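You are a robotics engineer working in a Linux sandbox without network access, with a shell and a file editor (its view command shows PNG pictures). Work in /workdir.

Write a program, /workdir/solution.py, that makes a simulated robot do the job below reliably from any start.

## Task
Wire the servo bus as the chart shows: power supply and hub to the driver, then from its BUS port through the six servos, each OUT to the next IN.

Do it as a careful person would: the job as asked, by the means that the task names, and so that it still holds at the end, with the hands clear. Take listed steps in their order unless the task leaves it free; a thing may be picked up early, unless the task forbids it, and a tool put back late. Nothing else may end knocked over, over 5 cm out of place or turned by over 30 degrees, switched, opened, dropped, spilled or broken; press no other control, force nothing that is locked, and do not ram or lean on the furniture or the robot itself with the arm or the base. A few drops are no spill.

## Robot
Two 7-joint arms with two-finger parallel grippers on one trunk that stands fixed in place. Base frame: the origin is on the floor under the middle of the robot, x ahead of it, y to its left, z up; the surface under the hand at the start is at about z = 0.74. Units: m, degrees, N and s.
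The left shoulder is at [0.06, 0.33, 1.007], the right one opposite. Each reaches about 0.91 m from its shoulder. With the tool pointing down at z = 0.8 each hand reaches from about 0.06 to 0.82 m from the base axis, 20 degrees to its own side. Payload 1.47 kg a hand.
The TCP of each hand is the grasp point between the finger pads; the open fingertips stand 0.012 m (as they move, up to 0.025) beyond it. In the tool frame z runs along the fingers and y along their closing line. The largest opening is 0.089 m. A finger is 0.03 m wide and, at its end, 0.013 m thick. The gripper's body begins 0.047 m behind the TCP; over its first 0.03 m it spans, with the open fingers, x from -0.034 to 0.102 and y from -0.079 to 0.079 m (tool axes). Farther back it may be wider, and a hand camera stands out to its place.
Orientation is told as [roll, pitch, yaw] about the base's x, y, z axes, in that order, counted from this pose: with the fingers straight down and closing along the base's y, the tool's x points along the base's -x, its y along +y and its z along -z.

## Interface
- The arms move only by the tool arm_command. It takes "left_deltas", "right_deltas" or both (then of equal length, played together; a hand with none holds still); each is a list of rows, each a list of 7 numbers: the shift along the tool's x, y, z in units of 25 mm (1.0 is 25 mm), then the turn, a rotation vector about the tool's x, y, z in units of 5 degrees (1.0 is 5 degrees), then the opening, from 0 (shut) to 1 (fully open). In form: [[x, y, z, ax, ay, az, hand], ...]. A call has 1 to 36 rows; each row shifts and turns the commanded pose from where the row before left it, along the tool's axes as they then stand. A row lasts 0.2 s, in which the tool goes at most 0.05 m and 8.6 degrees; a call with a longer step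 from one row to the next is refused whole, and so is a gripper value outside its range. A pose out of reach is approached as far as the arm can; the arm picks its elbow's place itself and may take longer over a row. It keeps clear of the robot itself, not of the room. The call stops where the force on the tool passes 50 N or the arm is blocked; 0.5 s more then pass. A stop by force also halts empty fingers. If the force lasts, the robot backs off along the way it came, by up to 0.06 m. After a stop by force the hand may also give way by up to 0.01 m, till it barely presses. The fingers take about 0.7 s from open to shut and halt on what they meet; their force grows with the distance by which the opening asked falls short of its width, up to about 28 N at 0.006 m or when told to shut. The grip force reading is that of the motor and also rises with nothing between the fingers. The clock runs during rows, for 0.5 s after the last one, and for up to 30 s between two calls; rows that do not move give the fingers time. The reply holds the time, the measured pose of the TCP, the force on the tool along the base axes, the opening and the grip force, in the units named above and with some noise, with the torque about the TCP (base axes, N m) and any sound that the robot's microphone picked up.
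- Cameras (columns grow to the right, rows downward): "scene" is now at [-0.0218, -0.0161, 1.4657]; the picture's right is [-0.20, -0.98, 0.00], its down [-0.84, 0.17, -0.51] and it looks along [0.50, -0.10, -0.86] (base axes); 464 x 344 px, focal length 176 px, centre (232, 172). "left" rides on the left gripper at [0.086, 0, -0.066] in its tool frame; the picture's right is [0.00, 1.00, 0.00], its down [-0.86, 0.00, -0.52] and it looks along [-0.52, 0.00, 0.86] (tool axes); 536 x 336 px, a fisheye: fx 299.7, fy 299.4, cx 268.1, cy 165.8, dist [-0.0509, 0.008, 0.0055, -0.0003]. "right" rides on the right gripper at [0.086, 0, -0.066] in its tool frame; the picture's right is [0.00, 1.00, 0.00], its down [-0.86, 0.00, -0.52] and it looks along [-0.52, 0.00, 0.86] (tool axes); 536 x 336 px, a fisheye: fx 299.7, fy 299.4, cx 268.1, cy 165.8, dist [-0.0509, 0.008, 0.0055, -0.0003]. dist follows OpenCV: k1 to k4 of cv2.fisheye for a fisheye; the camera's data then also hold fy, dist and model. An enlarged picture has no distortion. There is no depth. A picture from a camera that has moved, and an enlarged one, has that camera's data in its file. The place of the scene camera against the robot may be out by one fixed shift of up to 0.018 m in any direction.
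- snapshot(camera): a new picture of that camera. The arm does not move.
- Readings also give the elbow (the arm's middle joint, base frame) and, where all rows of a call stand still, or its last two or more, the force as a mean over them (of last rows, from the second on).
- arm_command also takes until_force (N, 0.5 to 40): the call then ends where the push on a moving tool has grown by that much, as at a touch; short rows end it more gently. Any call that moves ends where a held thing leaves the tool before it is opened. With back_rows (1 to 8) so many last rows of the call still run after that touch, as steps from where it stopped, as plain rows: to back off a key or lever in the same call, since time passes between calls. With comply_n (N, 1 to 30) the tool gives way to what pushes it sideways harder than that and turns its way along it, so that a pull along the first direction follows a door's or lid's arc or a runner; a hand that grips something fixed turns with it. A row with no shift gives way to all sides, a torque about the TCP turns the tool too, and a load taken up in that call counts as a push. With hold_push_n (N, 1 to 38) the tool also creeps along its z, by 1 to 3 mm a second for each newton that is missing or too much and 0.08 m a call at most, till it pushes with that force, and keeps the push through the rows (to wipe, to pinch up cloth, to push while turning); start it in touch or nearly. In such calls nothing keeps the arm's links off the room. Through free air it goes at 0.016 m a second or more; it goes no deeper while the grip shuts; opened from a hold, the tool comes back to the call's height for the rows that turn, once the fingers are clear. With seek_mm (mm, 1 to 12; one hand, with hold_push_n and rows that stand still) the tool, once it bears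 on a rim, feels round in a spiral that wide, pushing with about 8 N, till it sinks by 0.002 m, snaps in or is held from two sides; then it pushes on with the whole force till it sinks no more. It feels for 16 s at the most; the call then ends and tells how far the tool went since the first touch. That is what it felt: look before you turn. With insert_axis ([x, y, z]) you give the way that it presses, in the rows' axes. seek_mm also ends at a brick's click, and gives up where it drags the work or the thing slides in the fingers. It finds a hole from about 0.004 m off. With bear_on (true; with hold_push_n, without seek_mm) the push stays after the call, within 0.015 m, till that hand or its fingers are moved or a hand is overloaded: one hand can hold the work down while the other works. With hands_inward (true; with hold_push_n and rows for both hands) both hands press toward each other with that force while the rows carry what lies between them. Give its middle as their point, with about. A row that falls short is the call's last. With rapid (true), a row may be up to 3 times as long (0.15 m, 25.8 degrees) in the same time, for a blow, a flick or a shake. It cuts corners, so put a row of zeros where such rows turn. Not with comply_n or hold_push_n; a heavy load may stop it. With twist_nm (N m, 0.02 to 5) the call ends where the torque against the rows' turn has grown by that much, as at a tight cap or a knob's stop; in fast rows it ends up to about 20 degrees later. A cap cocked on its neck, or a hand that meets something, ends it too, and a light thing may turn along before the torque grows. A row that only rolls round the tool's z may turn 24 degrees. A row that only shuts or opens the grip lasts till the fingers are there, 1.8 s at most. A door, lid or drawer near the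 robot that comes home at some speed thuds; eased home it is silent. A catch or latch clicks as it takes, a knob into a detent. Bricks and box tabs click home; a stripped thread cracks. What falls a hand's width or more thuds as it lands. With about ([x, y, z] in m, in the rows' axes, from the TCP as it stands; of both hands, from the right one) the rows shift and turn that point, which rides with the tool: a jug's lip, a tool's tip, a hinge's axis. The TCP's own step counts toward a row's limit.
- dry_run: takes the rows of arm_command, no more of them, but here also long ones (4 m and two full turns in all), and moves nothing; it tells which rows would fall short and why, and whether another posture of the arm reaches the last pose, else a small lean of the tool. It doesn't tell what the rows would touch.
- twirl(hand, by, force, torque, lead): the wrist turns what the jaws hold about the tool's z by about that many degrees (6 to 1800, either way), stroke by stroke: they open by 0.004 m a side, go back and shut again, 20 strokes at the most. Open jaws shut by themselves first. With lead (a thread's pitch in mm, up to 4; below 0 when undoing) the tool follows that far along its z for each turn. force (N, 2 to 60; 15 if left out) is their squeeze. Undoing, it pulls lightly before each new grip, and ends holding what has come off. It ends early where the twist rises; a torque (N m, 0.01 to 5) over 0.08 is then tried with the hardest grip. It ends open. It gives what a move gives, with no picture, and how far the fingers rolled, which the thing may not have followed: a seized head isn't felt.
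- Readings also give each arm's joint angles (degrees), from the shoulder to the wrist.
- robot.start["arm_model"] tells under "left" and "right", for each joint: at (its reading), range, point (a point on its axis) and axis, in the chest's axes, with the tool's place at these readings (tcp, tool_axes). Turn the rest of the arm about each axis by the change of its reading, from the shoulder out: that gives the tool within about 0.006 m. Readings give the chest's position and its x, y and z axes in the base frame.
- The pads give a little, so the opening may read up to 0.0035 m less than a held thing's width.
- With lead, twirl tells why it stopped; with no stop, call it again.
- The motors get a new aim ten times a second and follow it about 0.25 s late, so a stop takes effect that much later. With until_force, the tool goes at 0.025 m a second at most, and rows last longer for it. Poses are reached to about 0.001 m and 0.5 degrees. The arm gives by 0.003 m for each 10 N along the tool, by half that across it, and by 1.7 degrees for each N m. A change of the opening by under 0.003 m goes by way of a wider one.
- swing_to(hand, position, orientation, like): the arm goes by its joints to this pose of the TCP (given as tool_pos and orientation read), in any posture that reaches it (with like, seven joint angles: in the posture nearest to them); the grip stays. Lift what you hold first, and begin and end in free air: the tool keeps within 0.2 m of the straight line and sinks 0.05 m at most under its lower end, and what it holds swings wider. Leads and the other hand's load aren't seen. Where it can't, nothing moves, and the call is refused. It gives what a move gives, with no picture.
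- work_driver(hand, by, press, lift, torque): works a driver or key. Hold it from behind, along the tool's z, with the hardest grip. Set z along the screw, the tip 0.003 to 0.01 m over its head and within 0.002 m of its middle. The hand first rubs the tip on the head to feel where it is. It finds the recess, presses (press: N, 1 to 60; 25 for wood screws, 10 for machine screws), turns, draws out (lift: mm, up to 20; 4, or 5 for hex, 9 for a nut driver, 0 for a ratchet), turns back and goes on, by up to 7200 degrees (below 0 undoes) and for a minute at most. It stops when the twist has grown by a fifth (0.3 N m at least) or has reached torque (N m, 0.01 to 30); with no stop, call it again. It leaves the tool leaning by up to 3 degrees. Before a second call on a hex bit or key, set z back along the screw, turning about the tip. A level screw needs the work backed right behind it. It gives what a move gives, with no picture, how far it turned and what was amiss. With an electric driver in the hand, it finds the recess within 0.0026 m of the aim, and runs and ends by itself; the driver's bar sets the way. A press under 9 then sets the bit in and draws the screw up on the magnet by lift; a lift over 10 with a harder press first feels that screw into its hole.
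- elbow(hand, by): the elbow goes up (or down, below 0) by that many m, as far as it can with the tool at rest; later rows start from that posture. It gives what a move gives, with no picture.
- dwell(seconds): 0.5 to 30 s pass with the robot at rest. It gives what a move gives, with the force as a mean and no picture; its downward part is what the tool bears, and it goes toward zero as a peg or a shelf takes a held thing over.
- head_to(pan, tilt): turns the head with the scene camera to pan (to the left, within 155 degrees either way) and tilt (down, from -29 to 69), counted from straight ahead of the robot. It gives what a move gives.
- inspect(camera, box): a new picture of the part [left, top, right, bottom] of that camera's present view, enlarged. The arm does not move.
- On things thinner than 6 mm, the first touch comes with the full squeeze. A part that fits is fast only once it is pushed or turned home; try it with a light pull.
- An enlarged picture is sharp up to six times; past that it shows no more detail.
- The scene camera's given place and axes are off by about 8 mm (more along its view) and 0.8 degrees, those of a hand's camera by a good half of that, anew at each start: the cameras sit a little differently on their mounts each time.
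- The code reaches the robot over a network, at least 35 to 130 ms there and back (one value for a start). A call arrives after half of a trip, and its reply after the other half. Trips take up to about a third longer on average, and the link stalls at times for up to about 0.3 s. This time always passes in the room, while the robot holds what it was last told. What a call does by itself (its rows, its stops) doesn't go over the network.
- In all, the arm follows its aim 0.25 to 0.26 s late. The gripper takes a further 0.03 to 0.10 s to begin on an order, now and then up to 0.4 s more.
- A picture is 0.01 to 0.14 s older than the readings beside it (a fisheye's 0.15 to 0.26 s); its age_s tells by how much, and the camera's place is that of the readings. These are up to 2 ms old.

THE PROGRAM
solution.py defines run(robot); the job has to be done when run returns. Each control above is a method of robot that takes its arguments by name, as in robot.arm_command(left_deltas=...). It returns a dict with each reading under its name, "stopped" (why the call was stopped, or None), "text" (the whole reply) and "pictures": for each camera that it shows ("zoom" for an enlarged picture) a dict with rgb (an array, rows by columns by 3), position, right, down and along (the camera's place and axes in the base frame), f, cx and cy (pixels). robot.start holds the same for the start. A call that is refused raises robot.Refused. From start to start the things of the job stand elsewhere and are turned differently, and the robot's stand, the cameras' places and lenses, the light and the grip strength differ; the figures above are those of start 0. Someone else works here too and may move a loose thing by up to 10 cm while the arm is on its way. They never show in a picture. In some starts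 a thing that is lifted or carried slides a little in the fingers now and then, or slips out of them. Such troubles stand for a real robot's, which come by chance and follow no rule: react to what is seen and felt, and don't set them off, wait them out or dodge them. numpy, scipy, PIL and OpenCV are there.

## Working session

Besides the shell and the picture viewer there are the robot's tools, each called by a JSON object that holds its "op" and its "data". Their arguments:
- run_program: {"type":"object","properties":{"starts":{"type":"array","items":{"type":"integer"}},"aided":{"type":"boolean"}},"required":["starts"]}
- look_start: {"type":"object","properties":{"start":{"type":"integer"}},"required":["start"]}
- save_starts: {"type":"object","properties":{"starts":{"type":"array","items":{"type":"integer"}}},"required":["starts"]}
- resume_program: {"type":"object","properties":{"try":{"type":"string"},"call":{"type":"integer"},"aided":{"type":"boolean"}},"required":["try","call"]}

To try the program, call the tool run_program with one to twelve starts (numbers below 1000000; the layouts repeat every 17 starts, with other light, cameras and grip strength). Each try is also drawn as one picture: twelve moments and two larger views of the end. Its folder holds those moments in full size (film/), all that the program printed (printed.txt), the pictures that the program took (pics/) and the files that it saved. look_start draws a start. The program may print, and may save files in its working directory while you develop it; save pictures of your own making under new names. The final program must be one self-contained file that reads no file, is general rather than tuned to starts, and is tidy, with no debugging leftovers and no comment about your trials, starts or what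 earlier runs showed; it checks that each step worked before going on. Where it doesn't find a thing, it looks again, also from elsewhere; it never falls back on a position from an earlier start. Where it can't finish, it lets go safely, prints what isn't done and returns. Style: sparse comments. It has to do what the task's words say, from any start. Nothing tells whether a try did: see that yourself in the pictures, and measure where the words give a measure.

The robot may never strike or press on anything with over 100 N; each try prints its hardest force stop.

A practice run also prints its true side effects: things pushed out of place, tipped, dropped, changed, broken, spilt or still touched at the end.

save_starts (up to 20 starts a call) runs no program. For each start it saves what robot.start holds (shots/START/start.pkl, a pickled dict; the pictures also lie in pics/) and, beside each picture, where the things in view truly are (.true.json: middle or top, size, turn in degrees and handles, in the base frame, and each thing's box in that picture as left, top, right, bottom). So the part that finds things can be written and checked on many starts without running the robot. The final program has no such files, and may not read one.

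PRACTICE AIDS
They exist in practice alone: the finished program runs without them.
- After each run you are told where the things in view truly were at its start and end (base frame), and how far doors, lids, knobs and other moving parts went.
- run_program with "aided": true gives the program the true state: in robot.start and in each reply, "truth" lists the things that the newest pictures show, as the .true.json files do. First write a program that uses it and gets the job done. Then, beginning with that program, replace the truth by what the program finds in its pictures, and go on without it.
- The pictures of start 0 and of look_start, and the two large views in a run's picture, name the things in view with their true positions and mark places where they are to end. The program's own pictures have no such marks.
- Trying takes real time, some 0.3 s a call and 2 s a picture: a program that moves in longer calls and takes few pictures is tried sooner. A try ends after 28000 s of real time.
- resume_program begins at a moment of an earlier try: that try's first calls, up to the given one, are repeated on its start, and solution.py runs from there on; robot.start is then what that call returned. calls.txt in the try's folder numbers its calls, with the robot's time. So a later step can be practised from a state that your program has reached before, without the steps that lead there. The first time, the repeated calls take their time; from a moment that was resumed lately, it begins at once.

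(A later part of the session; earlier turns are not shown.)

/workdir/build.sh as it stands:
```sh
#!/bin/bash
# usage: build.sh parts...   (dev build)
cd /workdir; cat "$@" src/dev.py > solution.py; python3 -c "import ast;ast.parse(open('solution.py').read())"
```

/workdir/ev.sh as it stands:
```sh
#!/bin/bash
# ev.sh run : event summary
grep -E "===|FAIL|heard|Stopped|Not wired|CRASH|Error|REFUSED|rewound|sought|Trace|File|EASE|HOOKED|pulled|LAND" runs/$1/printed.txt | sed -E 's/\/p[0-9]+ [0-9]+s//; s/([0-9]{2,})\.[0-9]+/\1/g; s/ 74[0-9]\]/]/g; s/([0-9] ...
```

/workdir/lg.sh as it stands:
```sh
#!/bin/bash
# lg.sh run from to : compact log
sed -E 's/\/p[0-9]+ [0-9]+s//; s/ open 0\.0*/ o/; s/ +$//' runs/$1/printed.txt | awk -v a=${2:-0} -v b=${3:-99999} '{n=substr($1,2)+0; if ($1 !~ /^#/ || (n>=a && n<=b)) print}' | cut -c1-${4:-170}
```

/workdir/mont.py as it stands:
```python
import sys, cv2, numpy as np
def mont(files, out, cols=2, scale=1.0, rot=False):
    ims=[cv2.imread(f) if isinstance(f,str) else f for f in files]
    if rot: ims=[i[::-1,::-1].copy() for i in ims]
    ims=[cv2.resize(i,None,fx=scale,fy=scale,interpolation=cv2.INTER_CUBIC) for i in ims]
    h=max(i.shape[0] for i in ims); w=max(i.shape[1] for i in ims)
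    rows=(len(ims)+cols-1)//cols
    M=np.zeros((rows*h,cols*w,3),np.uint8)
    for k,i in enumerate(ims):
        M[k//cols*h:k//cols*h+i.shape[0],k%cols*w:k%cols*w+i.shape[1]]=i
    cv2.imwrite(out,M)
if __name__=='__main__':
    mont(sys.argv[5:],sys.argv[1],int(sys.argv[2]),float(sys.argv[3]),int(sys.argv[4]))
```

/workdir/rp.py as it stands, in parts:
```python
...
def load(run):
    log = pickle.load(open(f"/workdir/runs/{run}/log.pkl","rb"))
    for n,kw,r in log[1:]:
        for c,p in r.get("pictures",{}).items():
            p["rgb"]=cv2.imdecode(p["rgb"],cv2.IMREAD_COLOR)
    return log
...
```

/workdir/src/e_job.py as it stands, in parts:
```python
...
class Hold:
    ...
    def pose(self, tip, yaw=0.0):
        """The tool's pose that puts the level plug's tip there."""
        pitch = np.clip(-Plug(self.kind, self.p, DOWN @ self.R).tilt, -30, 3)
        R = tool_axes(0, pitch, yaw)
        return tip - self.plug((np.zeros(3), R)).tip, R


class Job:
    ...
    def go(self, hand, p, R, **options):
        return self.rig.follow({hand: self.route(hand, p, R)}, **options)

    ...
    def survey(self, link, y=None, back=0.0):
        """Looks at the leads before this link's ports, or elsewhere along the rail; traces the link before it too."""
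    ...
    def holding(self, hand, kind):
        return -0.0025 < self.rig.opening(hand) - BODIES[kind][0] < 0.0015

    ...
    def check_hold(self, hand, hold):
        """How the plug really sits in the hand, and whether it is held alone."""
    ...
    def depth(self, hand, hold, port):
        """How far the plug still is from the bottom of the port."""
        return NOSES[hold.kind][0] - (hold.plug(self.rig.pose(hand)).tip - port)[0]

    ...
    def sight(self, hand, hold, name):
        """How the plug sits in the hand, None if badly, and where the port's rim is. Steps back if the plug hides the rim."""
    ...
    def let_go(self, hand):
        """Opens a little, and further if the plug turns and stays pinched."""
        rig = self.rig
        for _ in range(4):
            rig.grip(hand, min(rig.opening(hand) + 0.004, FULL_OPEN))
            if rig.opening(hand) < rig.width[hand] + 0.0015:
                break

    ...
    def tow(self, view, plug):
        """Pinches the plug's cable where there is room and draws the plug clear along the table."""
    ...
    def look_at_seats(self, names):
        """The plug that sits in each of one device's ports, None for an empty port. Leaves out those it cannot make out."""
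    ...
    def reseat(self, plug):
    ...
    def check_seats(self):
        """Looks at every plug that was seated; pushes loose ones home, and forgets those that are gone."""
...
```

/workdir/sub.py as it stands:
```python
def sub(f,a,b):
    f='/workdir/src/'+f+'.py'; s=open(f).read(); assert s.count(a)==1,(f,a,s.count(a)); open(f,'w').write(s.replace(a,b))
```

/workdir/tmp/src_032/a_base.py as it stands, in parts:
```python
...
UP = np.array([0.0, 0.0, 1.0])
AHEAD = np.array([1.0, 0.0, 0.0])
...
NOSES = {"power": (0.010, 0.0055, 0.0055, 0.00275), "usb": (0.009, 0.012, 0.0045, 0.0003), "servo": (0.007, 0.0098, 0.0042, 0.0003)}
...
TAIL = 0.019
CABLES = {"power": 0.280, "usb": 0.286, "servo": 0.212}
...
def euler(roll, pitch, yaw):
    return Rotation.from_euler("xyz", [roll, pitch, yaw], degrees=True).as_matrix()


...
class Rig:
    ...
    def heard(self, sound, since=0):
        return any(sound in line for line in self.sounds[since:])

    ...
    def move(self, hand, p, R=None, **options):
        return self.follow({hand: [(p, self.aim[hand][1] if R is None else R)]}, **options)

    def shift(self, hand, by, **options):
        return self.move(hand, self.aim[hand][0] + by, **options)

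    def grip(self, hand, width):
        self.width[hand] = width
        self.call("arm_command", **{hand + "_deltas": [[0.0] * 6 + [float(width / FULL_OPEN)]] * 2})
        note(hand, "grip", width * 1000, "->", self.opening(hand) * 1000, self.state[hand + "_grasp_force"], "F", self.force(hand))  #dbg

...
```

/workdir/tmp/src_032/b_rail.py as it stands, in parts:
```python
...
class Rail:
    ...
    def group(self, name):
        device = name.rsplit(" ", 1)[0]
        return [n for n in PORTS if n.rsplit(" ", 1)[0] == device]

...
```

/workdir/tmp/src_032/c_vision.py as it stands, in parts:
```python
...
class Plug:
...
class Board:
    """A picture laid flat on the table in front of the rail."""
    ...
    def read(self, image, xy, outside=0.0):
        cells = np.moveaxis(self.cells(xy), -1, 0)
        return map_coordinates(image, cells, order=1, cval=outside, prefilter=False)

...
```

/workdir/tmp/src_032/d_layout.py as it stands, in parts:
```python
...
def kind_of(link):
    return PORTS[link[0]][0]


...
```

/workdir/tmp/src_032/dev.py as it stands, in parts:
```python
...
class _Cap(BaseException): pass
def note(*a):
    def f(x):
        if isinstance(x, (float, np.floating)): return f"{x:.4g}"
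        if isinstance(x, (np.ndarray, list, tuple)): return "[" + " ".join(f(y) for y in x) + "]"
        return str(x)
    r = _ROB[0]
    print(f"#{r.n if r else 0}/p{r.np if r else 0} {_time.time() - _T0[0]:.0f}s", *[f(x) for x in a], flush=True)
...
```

View /workdir/tmp/m.jpg

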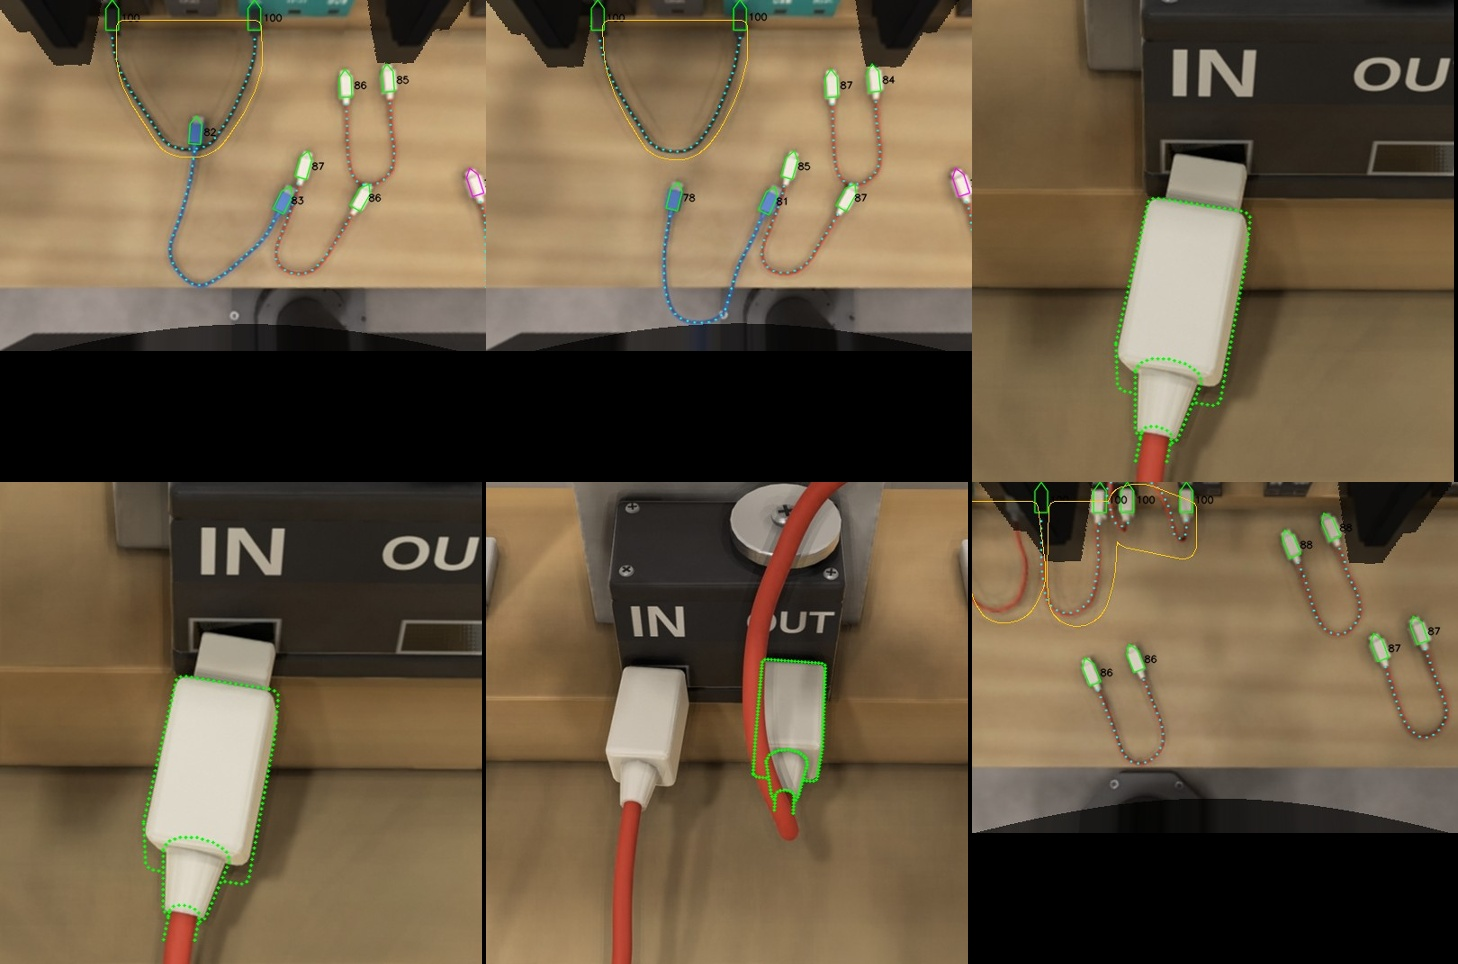

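```bash
cd /workdir; cat sub.py; python3 - <<'P'
import re,glob
# residual tilt at the time of a push, and whether it snapped, in ordinary runs
rows=[]
for f in glob.glob('runs/0[23][0-9]_*/printed.txt'):
    if '034_' in f: continue
    L=open(f).read().split('\n'); last=None
    for i,l in enumerate(L):
        m=re.search(r' (left|right) at \[[^\]]*\] \[(\S+) (\S+) (\S+)\]',l)
        if m: pitch=float(m.group(3))
        m=re.search(r' hold .* tilt (\S+) (\S+) ',l)
        if m: last=(float(m.group(2)),pitch)
        if ' pushed ' in l and last:
            snap=any('heard' in x and 'snap' in x for x in L[i-3:i+1])
            t,p=last; own=t-p      # tilt with the tool upright
            rows.append((own+min(max(-own,-30),3),snap,f.split('/')[1])); last=None
import numpy as np
r=np.array([(a,b) for a,b,_ in rows]); print(len(r))
for lo,hi in ((-90,-15),(-15,-12),(-12,-9),(-9,-6),(-6,-3),(-3,3),(3,90)):
    k=(r[:,0]>=lo)&(r[:,0]<hi); print(lo,hi,k.sum(),r[k,1].sum())
P
```

```text
def sub(f,a,b):
    f='/workdir/src/'+f+'.py'; s=open(f).read(); assert s.count(a)==1,(f,a,s.count(a)); open(f,'w').write(s.replace(a,b))
941
-90 -15 0 0.0
-15 -12 0 0.0
-12 -9 0 0.0
-9 -6 2 2.0
-6 -3 4 4.0
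-3 3 935 916.0
3 90 0 0.0
```

```bash
cd /workdir; python3 - <<'P'
from sub import sub
sub('e_job','''        return bool(rig.state["stopped"]) and self.depth(hand, hold, port) < 0.0015 and not rig.heard("pop", since)
''','''        held = bool(rig.state["stopped"]) and self.holding(hand, hold.kind)
        return held and self.depth(hand, hold, port) < 0.0015 and not rig.heard("pop", since)
''')
sub('e_job','''            hold, good, picture = self.check_hold(hand, hold)
            offset, sure''','''            hold, good, picture = self.check_hold(hand, hold)
            good = good and abs(hold.plug(hold.pose(port)).tilt) < 12
            offset, sure''')
sub('e_job','''            plug = self.look_at_seats([name]).get(name)
            if plug:
                self.reseat(plug)
                return True
            self.unsure.discard(name)
        return False
''','''            self.unsure.discard(name)
            plug = self.look_at_seats([name]).get(name)
            if plug:
                self.reseat(plug)
                return True
        return False
''')
sub('e_job','''        if self.go(hand, *above, settle=2):
            rig.move(hand, p - 0.002 * UP, R, step=0.004, until_force=3)
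''','''        if self.go(hand, *above, settle=2) and rig.move(hand, p + 0.005 * UP, R, step=0.004, settle=1, until_force=3):
            rig.move(hand, p - 0.002 * UP, R, step=0.001, until_force=3)
''')
sub('e_job','''            return self.check_seats()
        if len(lead) == 1:''','''            if self.searches == 1 or not self.draw_out(link):
                self.check_seats()
            return
        if len(lead) == 1:''')
sub('e_job','''    def step(self, link, shuffling):''','''    def draw_out(self, link):
        """Tows at the far end of a cable whose second plug is not to be seen. Returns whether there was one."""
        view = self.survey(link)
        ends = [view.fixed[n] for n in link if n in view.fixed] or view.loose
        note("=== draw out", [(p.p * 1000, bool(p.mate)) for p in ends if p.kind == kind_of(link)])  #dbg
        return any(self.tow(view, p.far_end()) for p in ends if p.kind == kind_of(link) and not p.mate)

    def step(self, link, shuffling):''')
sub('c_vision','''        self.mate, self.path, self.reverse, self.doubt, self.side = None, None, None, 0.0, 1
''','''        self.mate, self.path, self.course, self.reverse, self.doubt, self.side = None, None, None, None, 0.0, 1
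''')
sub('c_vision','''    def outline(self, picture, spacing=0.0007):''','''    def far_end(self):
        """A stand-in for the unseen plug at the other end of the cable."""
        way = self.course[::-1]
        R = euler(0, 0, np.degrees(np.arctan2(*(way[0] - way[8])[::-1])))
        end = Plug(self.kind, np.r_[way[0], self.p[2]] + TAIL * R[:, 0], R)
        end.mate, end.path = self, way
        return end

    def outline(self, picture, spacing=0.0007):''')
sub('c_vision','''                start.path = paths[0]
''','''                start.path = paths[0]
            if length < CABLES[start.kind]:
                start.course = paths[0]
''')
P
cat > src/z_hide.py <<'P'

_insert, _wire, _plugs, _tow = Job.insert, Job.wire, Board.plugs, Job.tow
_S = {"done": set(), "links": 0, "hide": None}
def _insert2(self, hand, hold, name):
    rig = self.rig
    if name in _S["done"]:
        _S["hide"] = None
        return _insert(self, hand, hold, name)
    _S["done"].add(name)
    R = np.random.default_rng(int(abs(self.rail.origin[0]) * 1e7) + len(_S["done"]))
    out = R.uniform(0.003, NOSES[hold.kind][0] - 0.003)
    note("=== INJECT half", name, round(out * 1000, 1))
    hold, port = self.sight(hand, hold, name)
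    if not hold: return False
    _S["hide"] = port
    p, A = hold.pose(port - 0.004 * AHEAD)
    rig.move(hand, p + 0.5 * (rig.aim[hand][0] - rig.pose(hand)[0]), A, step=0.004, settle=1, until_force=8)
    rig.shift(hand, (self.depth(hand, hold, port) - out) * AHEAD, step=0.001, until_force=8)
    note("=== left at", self.depth(hand, hold, port) * 1000)
    self.let_go(hand)
    rig.shift(hand, 0.016 * UP, step=0.004, until_force=5)
    rig.grip(hand, 0.0)
    rig.shift(hand, -0.015 * AHEAD, step=0.004, until_force=5)
    return False
def _plugs2(self, kind, seated=()):
    found = _plugs(self, kind, seated)
    if _S["hide"] is None: return found
    return [p for p in found if np.linalg.norm((p.p - _S["hide"])[:2]) > 0.04]
def _wire2(self, link):
    _S["links"] += 1
    _S["hide"] = None
    if _S["links"] > 4:
        self.check_seats(); note("=== END", sorted(self.bench.seated))
        raise _Cap()
    _wire(self, link)
Job.insert, Job.wire, Board.plugs = _insert2, _wire2, _plugs2
P
./final.sh tmp/chk_sol.py; ./build.sh src/{a_base,b_rail,c_vision,d_layout,e_job,z_hide}.py
```

```text
undefined []
unused defs []
unused attrs set()
lines 1732 longest 140 over 140: 0
```

{"op": "run_program", "data": {"starts": [157,161,165,159,150,143]}}

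```text
start 157: the program ran to its end; ended at 1800 s after 731 calls; force stops 1, the hardest at 50 N; side effects: none; picture: runs/035_start157/film.png
truly, at the start (base frame, m): power lead middle [0.602, 0.381, 0.743]; power plug middle [0.671, 0.439, 0.746], turned -65.0 degrees; power plug middle [0.692, 0.396, 0.746], turned -65.0 degrees; usb lead middle [0.514, 0.296, 0.743]; usb plug middle [0.596, 0.337, 0.746], turned -79.0 degrees; usb plug middle [0.605, 0.29, 0.746], turned -79.0 degrees; servo lead middle [0.621, 0.275, 0.743]; servo plug middle [0.681, 0.322, 0.746], turned -98.0 degrees; servo plug middle [0.675, 0.274, 0.746], turned -98.0 degrees; servo lead middle [0.568, 0.119, 0.743]; servo plug middle [0.637, 0.142, 0.746], turned -91.0 degrees; servo plug middle [0.636, 0.093, 0.746], turned -91.0 degrees; servo lead middle [0.566, 0.049, 0.743]; servo plug middle [0.638, 0.058, 0.746], turned -102.0 degrees; servo plug middle [0.628, 0.011, 0.746], turned -102.0 degrees; servo lead middle [0.585, -0.058, 0.743]
truly, at the end (base frame, m): power lead middle [0.634, 0.347, 0.758]; power plug middle [0.714, 0.42, 0.774], turned -90.0 degrees; power plug middle [0.714, 0.275, 0.774], turned -90.0 degrees; usb lead middle [0.632, 0.294, 0.766]; usb plug middle [0.712, 0.34, 0.773], turned -90.0 degrees; usb plug middle [0.714, 0.235, 0.774], turned -90.0 degrees; servo lead middle [0.652, 0.052, 0.76]; servo plug middle [0.712, 0.101, 0.774], turned -91.0 degrees; servo plug middle [0.712, 0.04, 0.773], turned -90.0 degrees; servo lead middle [0.644, 0.162, 0.774]; servo plug middle [0.713, 0.195, 0.774], turned -90.0 degrees; servo plug middle [0.712, 0.129, 0.773], turned -92.0 degrees; servo lead middle [0.621, 0.072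, 0.743]; servo plug middle [0.701, 0.098, 0.746], turned -92.0 degrees; servo plug middle [0.663, 0.0, 0.746], turned -122.0 degrees; servo lead middle [0.585, -0.058, 0.743]

start 161: the program ran to its end; ended at 1960 s after 782 calls; force stops 0; side effects: none; picture: runs/035_start161/film.png
truly, at the start (base frame, m): power lead middle [0.323, 0.302, 0.743]; power plug middle [0.414, 0.309, 0.746], turned -101.0 degrees; power plug middle [0.404, 0.262, 0.746], turned -101.0 degrees; usb lead middle [0.367, 0.182, 0.743]; usb plug middle [0.451, 0.218, 0.746], turned -82.0 degrees; usb plug middle [0.457, 0.171, 0.746], turned -82.0 degrees; servo lead middle [0.332, 0.083, 0.743]; servo plug middle [0.382, 0.137, 0.746], turned -62.0 degrees; servo plug middle [0.405, 0.095, 0.746], turned -62.0 degrees; servo lead middle [0.393, 0.043, 0.743]; servo plug middle [0.459, 0.074, 0.746], turned -84.0 degrees; servo plug middle [0.464, 0.026, 0.746], turned -84.0 degrees; servo lead middle [0.292, -0.117, 0.743]; servo plug middle [0.348, -0.071, 0.746], turned -69.0 degrees; servo plug middle [0.365, -0.115, 0.746], turned -69.0 degrees; servo lead middle [0.334, -0.179, 0.743]
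truly, at the end (base frame, m): power lead middle [0.433, 0.247, 0.757]; power plug middle [0.513, 0.319, 0.774], turned -87.0 degrees; power plug middle [0.513, 0.176, 0.774], turned -93.0 degrees; usb lead middle [0.43, 0.191, 0.758]; usb plug middle [0.514, 0.24, 0.774], turned -90.0 degrees; usb plug middle [0.514, 0.135, 0.774], turned -90.0 degrees; servo lead middle [0.439, -0.043, 0.761]; servo plug middle [0.452, -0.099, 0.747], turned -161.0 degrees; servo plug middle [0.513, -0.059, 0.774], turned -90.0 degrees; servo lead middle [0.445, 0.062, 0.763]; servo plug middle [0.512, 0.095, 0.774], turned -90.0 degrees; servo plug middle [0.512, 0.029, 0.772], turned -92.0 degrees; servo lead middle [0.442, -0.032, 0.76]; servo plug middle [0.512, 0.001, 0.774], turned -90.0 degrees; servo plug middle [0.507, -0.053, 0.747], turned -83.0 degrees; servo lead middle [0.334, -0.179, 0.743]

start 165: the program ran to its end; ended at 1677 s after 725 calls; force stops 0; side effects: none; picture: runs/035_start165/film.png
truly, at the start (base frame, m): power lead middle [0.34, 0.183, 0.743]; power plug middle [0.429, 0.203, 0.746], turned -93.0 degrees; power plug middle [0.427, 0.155, 0.746], turned -93.0 degrees; usb lead middle [0.337, 0.072, 0.743]; usb plug middle [0.42, 0.107, 0.746], turned -83.0 degrees; usb plug middle [0.428, 0.058, 0.746], turned -83.0 degrees; servo lead middle [0.452, 0.069, 0.743]; servo plug middle [0.497, 0.126, 0.746], turned -57.0 degrees; servo plug middle [0.523, 0.086, 0.746], turned -57.0 degrees; servo lead middle [0.347, -0.034, 0.743]; servo plug middle [0.406, 0.009, 0.746], turned -72.0 degrees; servo plug middle [0.42, -0.037, 0.746], turned -72.0 degrees; servo lead middle [0.447, -0.126, 0.743]; servo plug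 middle [0.514, -0.097, 0.746], turned -86.0 degrees; servo plug middle [0.518, -0.145, 0.746], turned -86.0 degrees; servo lead middle [0.37, -0.268, 0.743]
truly, at the end (base frame, m): power lead middle [0.483, 0.195, 0.757]; power plug middle [0.563, 0.269, 0.774], turned -87.0 degrees; power plug middle [0.563, 0.126, 0.774], turned -93.0 degrees; usb lead middle [0.48, 0.14, 0.758]; usb plug middle [0.564, 0.19, 0.774], turned -90.0 degrees; usb plug middle [0.564, 0.085, 0.774], turned -90.0 degrees; servo lead middle [0.495, 0.021, 0.77]; servo plug middle [0.562, 0.045, 0.774], turned -90.0 degrees; servo plug middle [0.561, -0.022, 0.773], turned -89.0 degrees; servo lead middle [0.349, -0.032, 0.743]; servo plug middle [0.407, 0.01, 0.746], turned -72.0 degrees; servo plug middle [0.417, -0.018, 0.746], turned -59.0 degrees; servo lead middle [0.494, -0.08, 0.773]; servo plug middle [0.562, -0.049, 0.774], turned -90.0 degrees; servo plug middle [0.562, -0.109, 0.775], turned -90.0 degrees; servo lead middle [0.37, -0.268, 0.743]

start 159: the program ran to its end; ended at 2279 s after 963 calls; force stops 0; side effects: none; picture: runs/035_start159/film.png
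truly, at the start (base frame, m): power lead middle [0.514, 0.336, 0.743]; power plug middle [0.604, 0.325, 0.746], turned -112.0 degrees; power plug middle [0.586, 0.28, 0.746], turned -112.0 degrees; usb lead middle [0.511, 0.149, 0.743]; usb plug middle [0.593, 0.187, 0.746], turned -81.0 degrees; usb plug middle [0.601, 0.14, 0.746], turned -81.0 degrees; servo lead middle [0.576, 0.046, 0.743]; servo plug middle [0.644, 0.074, 0.746], turned -86.0 degrees; servo plug middle [0.647, 0.026, 0.746], turned -86.0 degrees; servo lead middle [0.565, -0.04, 0.743]; servo plug middle [0.637, -0.028, 0.746], turned -100.0 degrees; servo plug middle [0.629, -0.076, 0.746], turned -100.0 degrees; servo lead middle [0.433, -0.139, 0.743]; servo plug middle [0.488, -0.091, 0.746], turned -68.0 degrees; servo plug middle [0.506, -0.136, 0.746], turned -68.0 degrees; servo lead middle [0.523, -0.239, 0.743]
truly, at the end (base frame, m): power lead middle [0.584, 0.197, 0.758]; power plug middle [0.663, 0.27, 0.774], turned -90.0 degrees; power plug middle [0.663, 0.125, 0.774], turned -91.0 degrees; usb lead middle [0.579, 0.138, 0.758]; usb plug middle [0.663, 0.19, 0.774], turned -90.0 degrees; usb plug middle [0.664, 0.085, 0.774], turned -90.0 degrees; servo lead middle [0.489, -0.135, 0.743]; servo plug middle [0.574, -0.142, 0.746], turned -109.0 degrees; servo plug middle [0.516, -0.192, 0.746], turned -98.0 degrees; servo lead middle [0.595, 0.013, 0.767]; servo plug middle [0.663, 0.045, 0.774], turned -90.0 degrees; servo plug middle [0.662, -0.021, 0.774], turned -90.0 degrees; servo lead middle [0.591, -0.084, 0.753]; servo plug middle [0.662, -0.049, 0.774], turned -90.0 degrees; servo plug middle [0.645, -0.109, 0.746], turned -53.0 degrees; servo lead middle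 [0.523, -0.239, 0.743]

start 150: the program ran to its end; ended at 2083 s after 895 calls; force stops 0; side effects: none; picture: runs/035_start150/film.png
truly, at the start (base frame, m): power lead middle [0.538, 0.251, 0.743]; power plug middle [0.627, 0.267, 0.746], turned -95.0 degrees; power plug middle [0.623, 0.22, 0.746], turned -95.0 degrees; usb lead middle [0.573, 0.111, 0.743]; usb plug middle [0.638, 0.174, 0.746], turned -61.0 degrees; usb plug middle [0.662, 0.132, 0.746], turned -61.0 degrees; servo lead middle [0.564, 0.042, 0.743]; servo plug middle [0.628, 0.072, 0.746], turned -82.0 degrees; servo plug middle [0.635, 0.039, 0.746], turned -74.0 degrees; servo lead middle [0.605, -0.03, 0.743]; servo plug middle [0.677, -0.026, 0.746], turned -106.0 degrees; servo plug middle [0.664, -0.072, 0.746], turned -106.0 degrees; servo lead middle [0.52, -0.113, 0.743]; servo plug middle [0.592, -0.124, 0.746], turned -118.0 degrees; servo plug middle [0.569, -0.166, 0.746], turned -118.0 degrees; servo lead middle [0.621, -0.276, 0.743]
truly, at the end (base frame, m): power lead middle [0.633, 0.198, 0.757]; power plug middle [0.713, 0.269, 0.774], turned -86.0 degrees; power plug middle [0.713, 0.126, 0.774], turned -94.0 degrees; usb lead middle [0.63, 0.136, 0.759]; usb plug middle [0.714, 0.189, 0.774], turned -90.0 degrees; usb plug middle [0.714, 0.084, 0.774], turned -90.0 degrees; servo lead middle [0.645, 0.012, 0.767]; servo plug middle [0.712, 0.045, 0.774], turned -90.0 degrees; servo plug middle [0.712, -0.021, 0.774], turned -90.0 degrees; servo lead middle [0.644, -0.077, 0.765]; servo plug middle [0.712, -0.05, 0.774], turned -90.0 degrees; servo plug middle [0.711, -0.109, 0.772], turned -90.0 degrees; servo lead middle [0.52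, -0.113, 0.743]; servo plug middle [0.591, -0.124, 0.746], turned -117.0 degrees; servo plug middle [0.569, -0.166, 0.746], turned -118.0 degrees; servo lead middle [0.621, -0.276, 0.743]

start 143: the program ran to its end; ended at 1801 s after 763 calls; force stops 0; side effects: none; picture: runs/035_start143/film.png
truly, at the start (base frame, m): power lead middle [0.449, 0.305, 0.743]; power plug middle [0.524, 0.355, 0.746], turned -71.0 degrees; power plug middle [0.54, 0.31, 0.746], turned -71.0 degrees; usb lead middle [0.348, 0.186, 0.742]; usb plug middle [0.436, 0.168, 0.746], turned -118.0 degrees; usb plug middle [0.417, 0.124, 0.746], turned -117.0 degrees; servo lead middle [0.432, 0.127, 0.743]; servo plug middle [0.496, 0.163, 0.746], turned -79.0 degrees; servo plug middle [0.504, 0.115, 0.746], turned -80.0 degrees; servo lead middle [0.348, -0.036, 0.743]; servo plug middle [0.415, -0.008, 0.746], turned -86.0 degrees; servo plug middle [0.418, -0.056, 0.746], turned -86.0 degrees; servo lead middle [0.455, -0.083, 0.743]; servo plug middle [0.53, -0.068, 0.746], turned -108.0 degrees; servo plug middle [0.515, -0.114, 0.746], turned -108.0 degrees; servo lead middle [0.306, -0.193, 0.743]
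truly, at the end (base frame, m): power lead middle [0.484, 0.197, 0.758]; power plug middle [0.564, 0.27, 0.774], turned -90.0 degrees; power plug middle [0.563, 0.125, 0.775], turned -90.0 degrees; usb lead middle [0.481, 0.144, 0.757]; usb plug middle [0.563, 0.19, 0.774], turned -90.0 degrees; usb plug middle [0.563, 0.085, 0.773], turned -90.0 degrees; servo lead middle [0.515, -0.009, 0.766]; servo plug middle [0.562, 0.045, 0.774], turned -89.0 degrees; servo plug middle [0.562, -0.02, 0.774], turned -94.0 degrees; servo lead middle [0.337, -0.038, 0.743]; servo plug middle [0.405, -0.013, 0.746], turned -86.0 degrees; servo plug middle [0.401, -0.032, 0.746], turned -61.0 degrees; servo lead middle [0.496, -0.088, 0.762]; servo plug middle [0.562, -0.049, 0.774], turned -90.0 degrees; servo plug middle [0.562, -0.109, 0.773], turned -91.0 degrees; servo lead middle [0.306, -0.193, 0.743]
```

```bash
cd /workdir; cp tmp/final_032.py solution.py; for s in 157 161 159; do echo "--- $s"; ./ev.sh 035_start$s 120 | grep -v "File\|Traceback\|left at\|FAIL insert" | sed 's/ RW//g' | cut -c1-105; done; grep -h "limit at" runs/035*/printed.txt | cut -c1-200
```

```text
--- 157

#58 plug [675 273] -8 -> [580 185]
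#72 plug [662 291] -8 -> [532 233]
#86 plug [602 291] 12 -> [556 281]
#100 plug [591 335] 2 -> [532 329]
#116 plug [689 394] 26 -> driver DC
#125 INJECT half driver DC 6.2
#134 reclaim driver DC
#180 draw out [[[671 435] False]]
#181 tow [704 274] -13 at [680 279] -13 by [-63 30]
#191 plug [670 433] 28 -> supply OUT
#200 INJECT half supply OUT 5.9
#209 reclaim supply OUT
#238 draw out [[[649 300] False]]
#239 tow [703 420] 0.5 at [679 419] 1.3 by [-62 -7.1]
#249 plug [649 415] 10 -> supply OUT SNAP
#267 plug [647 304] -44 -> driver DC SNAP
#293 plug [530 329] 2 -> hub USB
#303 INJECT half hub USB 5
#312 reclaim hub USB
#315 reseat hub USB SNAP
#338 plug [592 249] -66 -> driver USB
#349 INJECT half driver USB 3.1
#358 reclaim driver USB
#363 reseat driver USB
#380 plug [539 243] 14 -> [520 245]
#388 FAIL take
#392 plug [594 214] -8 -> driver USB SNAP
#410 plug [581 171] 40 -> [556 185]
#424 plug [637 140] 0 -> driver BUS
#433 INJECT half driver BUS 3.5
#442 reclaim driver BUS
#445 reseat driver BUS
#462 plug [582 197] 16 -> driver BUS
#479 plug [618 125] 6 -> servo 1 IN
#488 INJECT half servo 1 IN 4
#497 reclaim servo 1 IN
#500 reseat servo 1 IN
#517 plug [596 188] 22 -> driver BUS SNAP
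#535 plug [607 87] -76 -> servo 1 IN SNAP
#557 plug [638 57] -12 -> servo 1 OUT
#566 INJECT half servo 1 OUT 3.2
#575 reclaim servo 1 OUT
#578 reseat servo 1 OUT
#590 second look [639 11] 0
#590 plug [639 11] -54 -> [640 4.5]
#609 second look [673 19] 0
#609 plug [673 19] -18 -> [640 -7.4]
#623 plug [483 170] -26 -> [520 28]
#637 plug [514 166] 22 -> servo 1 OUT SNAP
#664 sought [708 100 796] stopped in row 3 (left hand): it sank and bears again, or is held from two side
#670 plug [578 3.5] -74 -> servo 2 IN
#686 INJECT half servo 2 IN 3
#697 reclaim servo 2 IN
#701 reseat servo 2 IN SNAP
#729 END [driver BUS driver DC driver USB hub USB servo 1 IN servo 1 OUT servo 2 IN supply OUT]
CRASH
--- 161

#56 plug [455 168] 8 -> [331 144]
#70 plug [433 215] -14 -> [355 180]
#84 plug [411 307] -10 -> supply OUT
#93 INJECT half supply OUT 4.3
#102 reclaim supply OUT
#142 draw out [[[418 243] False]]
#143 tow [495 320] -24 at [472 329] -23 by [-55 15]
#153 plug [442 333] -20 -> supply OUT SNAP
#171 plug [421 239] -54 -> driver DC
#182 INJECT half driver DC 4.3
#191 reclaim driver DC
#216 draw out [[[511 318 774] False]]
#217 tow [485 197 774] -28 at [464 208] -29 by [-45 18]
#227 plug [456 204] -38 -> driver DC SNAP
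#247 plug [403 92] 28 -> [319 56]
#263 plug [353 177] -8 -> hub USB
#273 INJECT half hub USB 4.2
#282 reclaim hub USB
#328 draw out [[[352 140] False]]
#329 tow [501 243] -11 at [361 296] 22 by [-110 -75]
#339 plug [403 233] -4 -> [331 228] trapped True
#340 tow [403 233] -4 at [348 238] -10 by [-72 7]
#350 plug [331 236] -8 -> hub USB SNAP
#369 plug [328 134] -38 -> driver USB
#381 INJECT half driver USB 5.4
#390 reclaim driver USB
#413 draw out [[[512 238 774] False]]
#414 tow [482 121 774] -23 at [455 130] -24 by [-42 11]
#424 plug [456 129] -8 -> driver USB SNAP
#444 plug [456 71] 0 -> driver BUS
#453 INJECT half driver BUS 3.5
#462 reclaim driver BUS
#471 second look [470 26] 0
#471 plug [470 26] -28 -> [475 -29]
#487 plug [474 68] 26 -> driver BUS SNAP
#507 plug [476 -15] -40 -> servo 1 IN
#516 INJECT half servo 1 IN 3.1
#525 reclaim servo 1 IN
#528 reseat servo 1 IN
#592 draw out [[[512 93 774] False]]
#593 tow [485 29 774] -13 at [462 34] -13 by [-46 -10]
#603 plug [425 4.7] -58 -> servo 1 IN SNAP
#622 plug [332 50] -32 -> [319 -41]
#636 plug [322 57] 24 -> servo 1 OUT
#646 INJECT half servo 1 OUT 3.8
#655 reclaim servo 1 OUT
#658 reseat servo 1 OUT
#671 plug [488 -22] -40 -> [475 -144]
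#686 plug [350 -71] 20 -> servo 1 OUT SNAP
#708 plug [406 -116] -78 -> servo 2 IN
#718 INJECT half servo 2 IN 3.7
#727 reclaim servo 2 IN
#736 plug [308 -75] -156 -> servo 2 IN SNAP
#780 END [driver BUS driver DC driver USB hub USB servo 1 IN servo 1 OUT servo 2 IN supply OUT]
CRASH
--- 159

#63 plug [599 138] 8 -> [505 83]
#77 plug [590 186] 0 -> [517 119]
#93 plug [583 280] -22 -> driver DC
#103 INJECT half driver DC 5.6
#112 reclaim driver DC
#155 draw out [[[607 302] False]]
#156 tow [651 133] -16 at [628 140] -17 by [-61 10]
#166 plug [604 297] 34 -> supply OUT
#175 INJECT half supply OUT 6.3
#184 reclaim supply OUT
#207 draw out [[[597 143] False]]
#208 tow [647 263] -1.5 at [623 264] -0.6 by [-58 0.0]
#218 plug [593 264] 6 -> supply OUT SNAP
#236 plug [597 148] -44 -> driver DC SNAP
#254 plug [647 25] 2 -> [505 7.6]
#269 plug [516 118] -4 -> hub USB
#275 LAND -0.0
#277 LAND -0.0
#286 INJECT half hub USB 4.8
#295 reclaim hub USB
#298 reseat hub USB SNAP
#316 sought [655 189 802] stopped in row 3 (left hand): it sank and bears again, or is held from two side
#322 plug [540 74] -64 -> driver USB
#334 INJECT half driver USB 5.2
#343 reclaim driver USB
#347 reseat driver USB
#404 draw out [[[662 190 774] False]]
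#405 tow [635 71 774] -28 at [614 82] -28 by [-46 0.1]
#415 plug [605 63] -40 -> driver USB SNAP
#433 plug [628 -76] -10 -> [577 -108]
#448 plug [609 -38] -2 -> [589 -65]
#462 plug [531 49] -10 -> driver BUS
#472 INJECT half driver BUS 3.4
#481 reclaim driver BUS
#484 reseat driver BUS
#501 second look [555 -29] 0
#501 plug [555 -29] -68 -> [481 -5.8]
#517 plug [481 -6.8] -2 -> servo 1 IN
#527 INJECT half servo 1 IN 3.2
#536 reclaim servo 1 IN
#542 plug [596 -62] -18 -> driver BUS SNAP
#567 plug [645 -31] 0 -> [625 -113]
#573 LAND -0.0
#588 plug [656 -17] 10 -> [553 -65]
#603 plug [594 -72] -64 -> servo 1 IN
#617 LAND -0.0
#619 LAND 0.0
#621 LAND -0.0
#623 FAIL take
#627 plug [594 -72] -64 -> servo 1 IN tries 1
#628 tow [594 -72] -64 at [577 -36] -56 by [-29 55]
#638 plug [575 -31] -64 -> servo 1 IN tries 1
#639 tow [575 -31] -64 at [563 -8.1] -64 by [-22 38]
#649 plug [553 -19] -78 -> servo 1 IN SNAP
#675 sought [658 -20 797] stopped in row 3 (right hand): it sank and bears again, or is held from two sid
#681 plug [566 -62] 6 -> servo 1 OUT
#690 INJECT half servo 1 OUT 3.2
#699 reclaim servo 1 OUT
#708 second look [619 -106] 0
#708 plug [619 -106] 2 -> [625 -168]
#722 plug [474 -110] 38 -> servo 1 OUT SNAP
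#743 plug [625 -167] -2 -> [493 -180]
#757 plug [604 -105] -2 -> [565 -144]
#771 plug [483 -116] -80 -> servo 2 IN
#783 INJECT half servo 2 IN 3.4
#792 reclaim servo 2 IN
#846 draw out [[[662 -48 774] False]]
#849 tow [637 -134 774] -16 at [577 -115] -35 by [-60 49]
#872 draw out [[[662 -48 774] False]]
#875 tow [636 -136 774] -20 at [605 -127] -23 by [-82 51]
#898 draw out [[[662 -48 774] False]]
#901 tow [634 -137 774] -20 at [597 -123] -22 by [-81 52]
#924 draw out [[[662 -48 774] False]]
#927 tow [635 -135 774] -18 at [586 -119] -28 by [-81 50]
#961 END [driver BUS driver DC driver USB hub USB servo 1 IN servo 1 OUT supply OUT]
CRASH
```

```bash
cd /workdir; for s in 165 150 143; do echo "--- $s"; ./ev.sh 035_start$s 120 | grep -E "draw out|END|Not wired|Interrupted|Trouble|FAIL take|tries" | sed 's/ RW//g' | cut -c1-125; done; python3 - <<'P'
import pickle
L=pickle.load(open('runs/035_start157/log.pkl','rb'))
n=0
for name,kw,r in L[1:]:
    if 'refused' in r: continue
    n+=1
    if r.get('stopped') and 'limit' in r['stopped']:
        print(n,name,{k:(v if 'deltas' not in k else (len(v),v[0])) for k,v in kw.items()},r['stopped'][:200])
P
```

```text
--- 165
#264 draw out [[[426 56] False]]
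#287 plug [451 190] 2 -> [381 190] trapped True tries 1
#299 plug [451 188] 4 -> [381 190] trapped True tries 2
#674 draw out [[[562 -50 774] False]]
#722 END [driver BUS driver DC driver USB hub USB servo 1 IN servo 1 OUT servo 2 IN supply OUT]
--- 150
#147 draw out [[[639 201] False]]
#217 draw out [[[712 269 774] False]]
#328 draw out [[[569 86] False]]
#351 plug [601 200] -10 -> [531 203] trapped True tries 1
#362 plug [530 219] -16 -> hub USB tries 1
#459 draw out [[[712 189 774] False]]
#675 draw out [[[712 44 774] False]]
#893 END [driver BUS driver DC driver USB hub USB servo 1 IN servo 1 OUT servo 2 IN supply OUT]
--- 143
#161 draw out [[[512 304] False]]
#461 draw out [[[563 44 774] False]]
#476 FAIL take
#481 plug [416 32] 140 -> servo 1 IN tries 1
#511 draw out [[[563 44 774] False]]
#667 plug [531 -160] -38 -> servo 2 IN tries 1
#761 END [driver BUS driver DC driver USB hub USB servo 1 IN servo 1 OUT servo 2 IN supply OUT]
387 arm_command {'left_deltas': (2, [0.0, 0.0, 0.0, 0.0, 0.0, 0.0, 0.0])} stopped in row 1 (left hand): the force on the tool passed its limit at 50 N (the readings are from after the stop); the commanded pose is now the measured one
```

```bash
cd /workdir; ./lg.sh 035_start157 372 393 250 | grep -v "pair\|File\|~\|self\.\|CRASH\|Trace\|job\.\|_run\|raise"; python3 mont.py tmp/m.jpg 3 0.9 0 runs/035_start157/d038*.jpg runs/035_start157/d0392*.jpg
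```

```text
#372 left at [0.6856 0.2348 0.7931] [0.3 1.6 -0.3] off [0.3 -0.2 -0.4] F [-0.04 0.15 0.07] o161
#373 hold [-9.542 -1.849e-15 22.88] -> [-8.948 0.2552 24.01] tilt 1.6 -15.13 0.7886 covered 0
#373 rim [-0 0.2258 -0.1273] 0.7111
#374 left at [0.5629 0.2042 0.8169] [-0.2 -0.2 -0.3] off [-0.8 -0.3 -0.5] F [-0.3 0.5 -0.4] o161
#375 left at [0.5632 0.2045 0.7866] [-0.2 -0.1 -0.3] off [-0.5 -0 17.4] F [0.6 0.2 -0.8] o161 stopped in row 8 (left hand): the force on the tool changed by as much as was asked; the commanded pose now lies on the row's line, as far along as the tool
#376 left grip 20.1 -> 20 0 F [0.05 0.01 -0.02]
#377 left at [0.5632 0.2041 0.8499] [-0.2 -0.1 0.2] off [0 -0.4 -0.4] F [0.07 -0.15 -0.2] o2
#379 left at [0.5724 0.2861 1.007] [0.2 16 0.1] off [-0.7 -0.7 0] F [-0.15 0.37 0.52] o891
#380 === plug [539.2 243 746.3] 14 -> [520.2 245 746.3] trapped False tries 0
#382 left at [0.5323 0.2403 0.8399] [0.5 0.2 14] off [-0.1 -1 -0.4] F [0.05 -0.29 -0.32] o255
#383 close [540.6 244.4 746.3] 14 0.86 fit [-0.2005 -0.1767 -0.5327] [-0.7351 0.8545 -0.2705] 0.8512 covered 0.02246 beside 0.07745
#384 left at [0.5334 0.2426 0.8324] [-0.1 -0.1 14] off [-0.2 0 0.1] F [-0.8 0.3 -0.4] o23
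#385 left at [0.5338 0.2427 0.7831] [-0.1 -0.1 14.1] off [0.2 0.1 0.8] F [0.7 0.5 -0.9] o23
#386 left at [0.5336 0.2428 0.7695] [-0.1 -0.2 14] off [0 0.2 1.2] F [0.14 0.25 1.03] o231
#387 left grip 0 -> 26 1.9 F [0.55 -0.08 1.2]
#388 left grip 30 -> 30.1 0 F [0.1 -0.09 -0.07]
#388 FAIL take
#389 left at [0.5341 0.2422 0.8542] [-0.2 -0.3 13.6] off [0.5 -0.5 3.9] F [0.25 -0.2 0.07] o301
#391 left at [0.5719 0.2878 1.01] [0.1 15.8 -0.1] off [-1.2 1 2.5] F [-0.58 0.38 0.61] o886
#392 === plug [594.2 214 746.3] -8 -> driver USB trapped False tries 0
<run_path>._Cap
```

View /workdir/tmp/m.jpg

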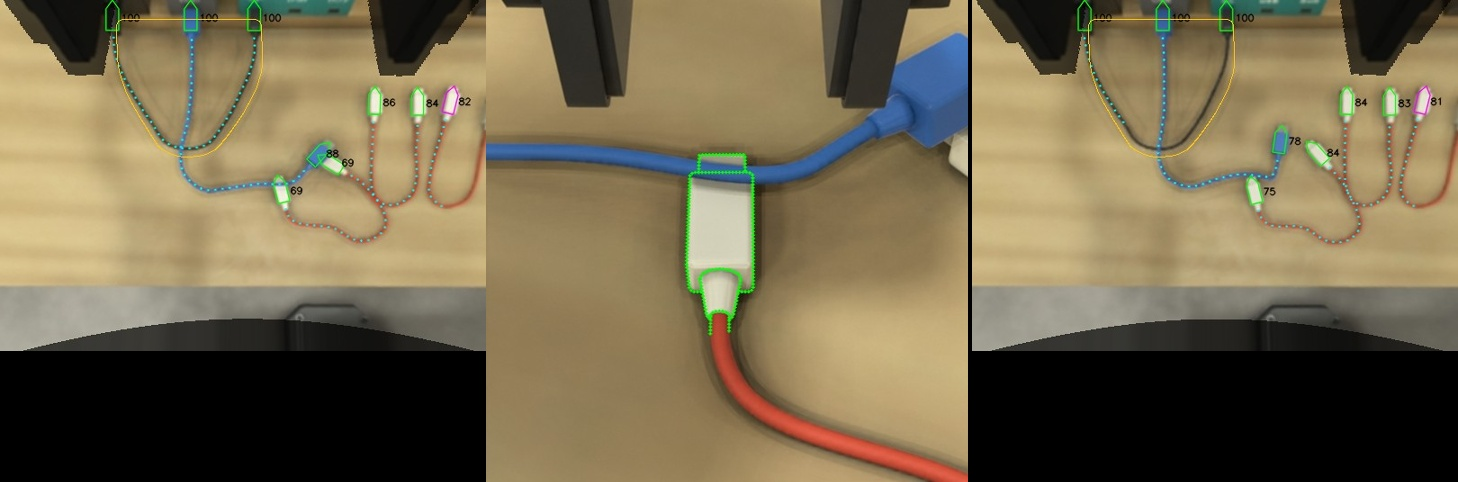

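```bash
cd /workdir; rm -rf tmp/src_036; cp -r src tmp/src_036; ./final.sh; cp solution.py tmp/final_036.py; grep -n "note(\|debug\|dbg\|_tb\|open(\|print(" solution.py; grep -n "#" solution.py; diff tmp/final_032.py solution.py | grep -c '^[<>]'; cat endv.py
```

```text
undefined []
unused defs []
unused attrs set()
lines 1732 longest 140 over 140: 0
1726:            print(f"Interrupted: {trouble}.")
1731:            print(f"Not wired: {link[0]} to {link[1]}.")
21:# Two postures with the last joint wound either way: for turning the hand outward, and inward.
24:# Name, kind and offset along the rail from the driver's USB port.
33:# Front (from the devices' faces) and height of the devices, their name plates and the chart.
36:# Plug bodies: width, height, edge radius. Noses: length, width, height, edge radius.
1034:    # Moving about
1101:    # Finding the rail
1177:    # Looking at the leads
1203:    # Handling a plug
1515:    # Checking the plugs in their ports
1606:    # Wiring
61
"""endv.py runprefix: last overview of the rail per run, stitched from the final seat pictures"""
import sys,glob,cv2,numpy as np
from mont import mont
ims=[]
for r in sorted(glob.glob(f"runs/{sys.argv[1]}_*"),key=lambda r:int(r.split("start")[1])):
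    im=cv2.imread(sorted(glob.glob(r+"/film/*.png"))[-1]); 
    f=im.astype(int); teal=(f[...,1]-f[...,2]>35)&(abs(f[...,0]-f[...,1])<25)
    v,u=np.median(np.argwhere(teal),0).astype(int); w=int(im.shape[1]/464*58)
    c=im[max(v-w//4,0):v+w*3//4,max(u-w,0):u+int(w*2.8)]
    c=cv2.resize(c,(760,200),interpolation=cv2.INTER_CUBIC); cv2.putText(c,r.split("start")[1],(4,194),0,0.7,(0,255,255),2); ims.append(c)
print(im.shape)
mont(ims,"tmp/m.jpg",2)
```

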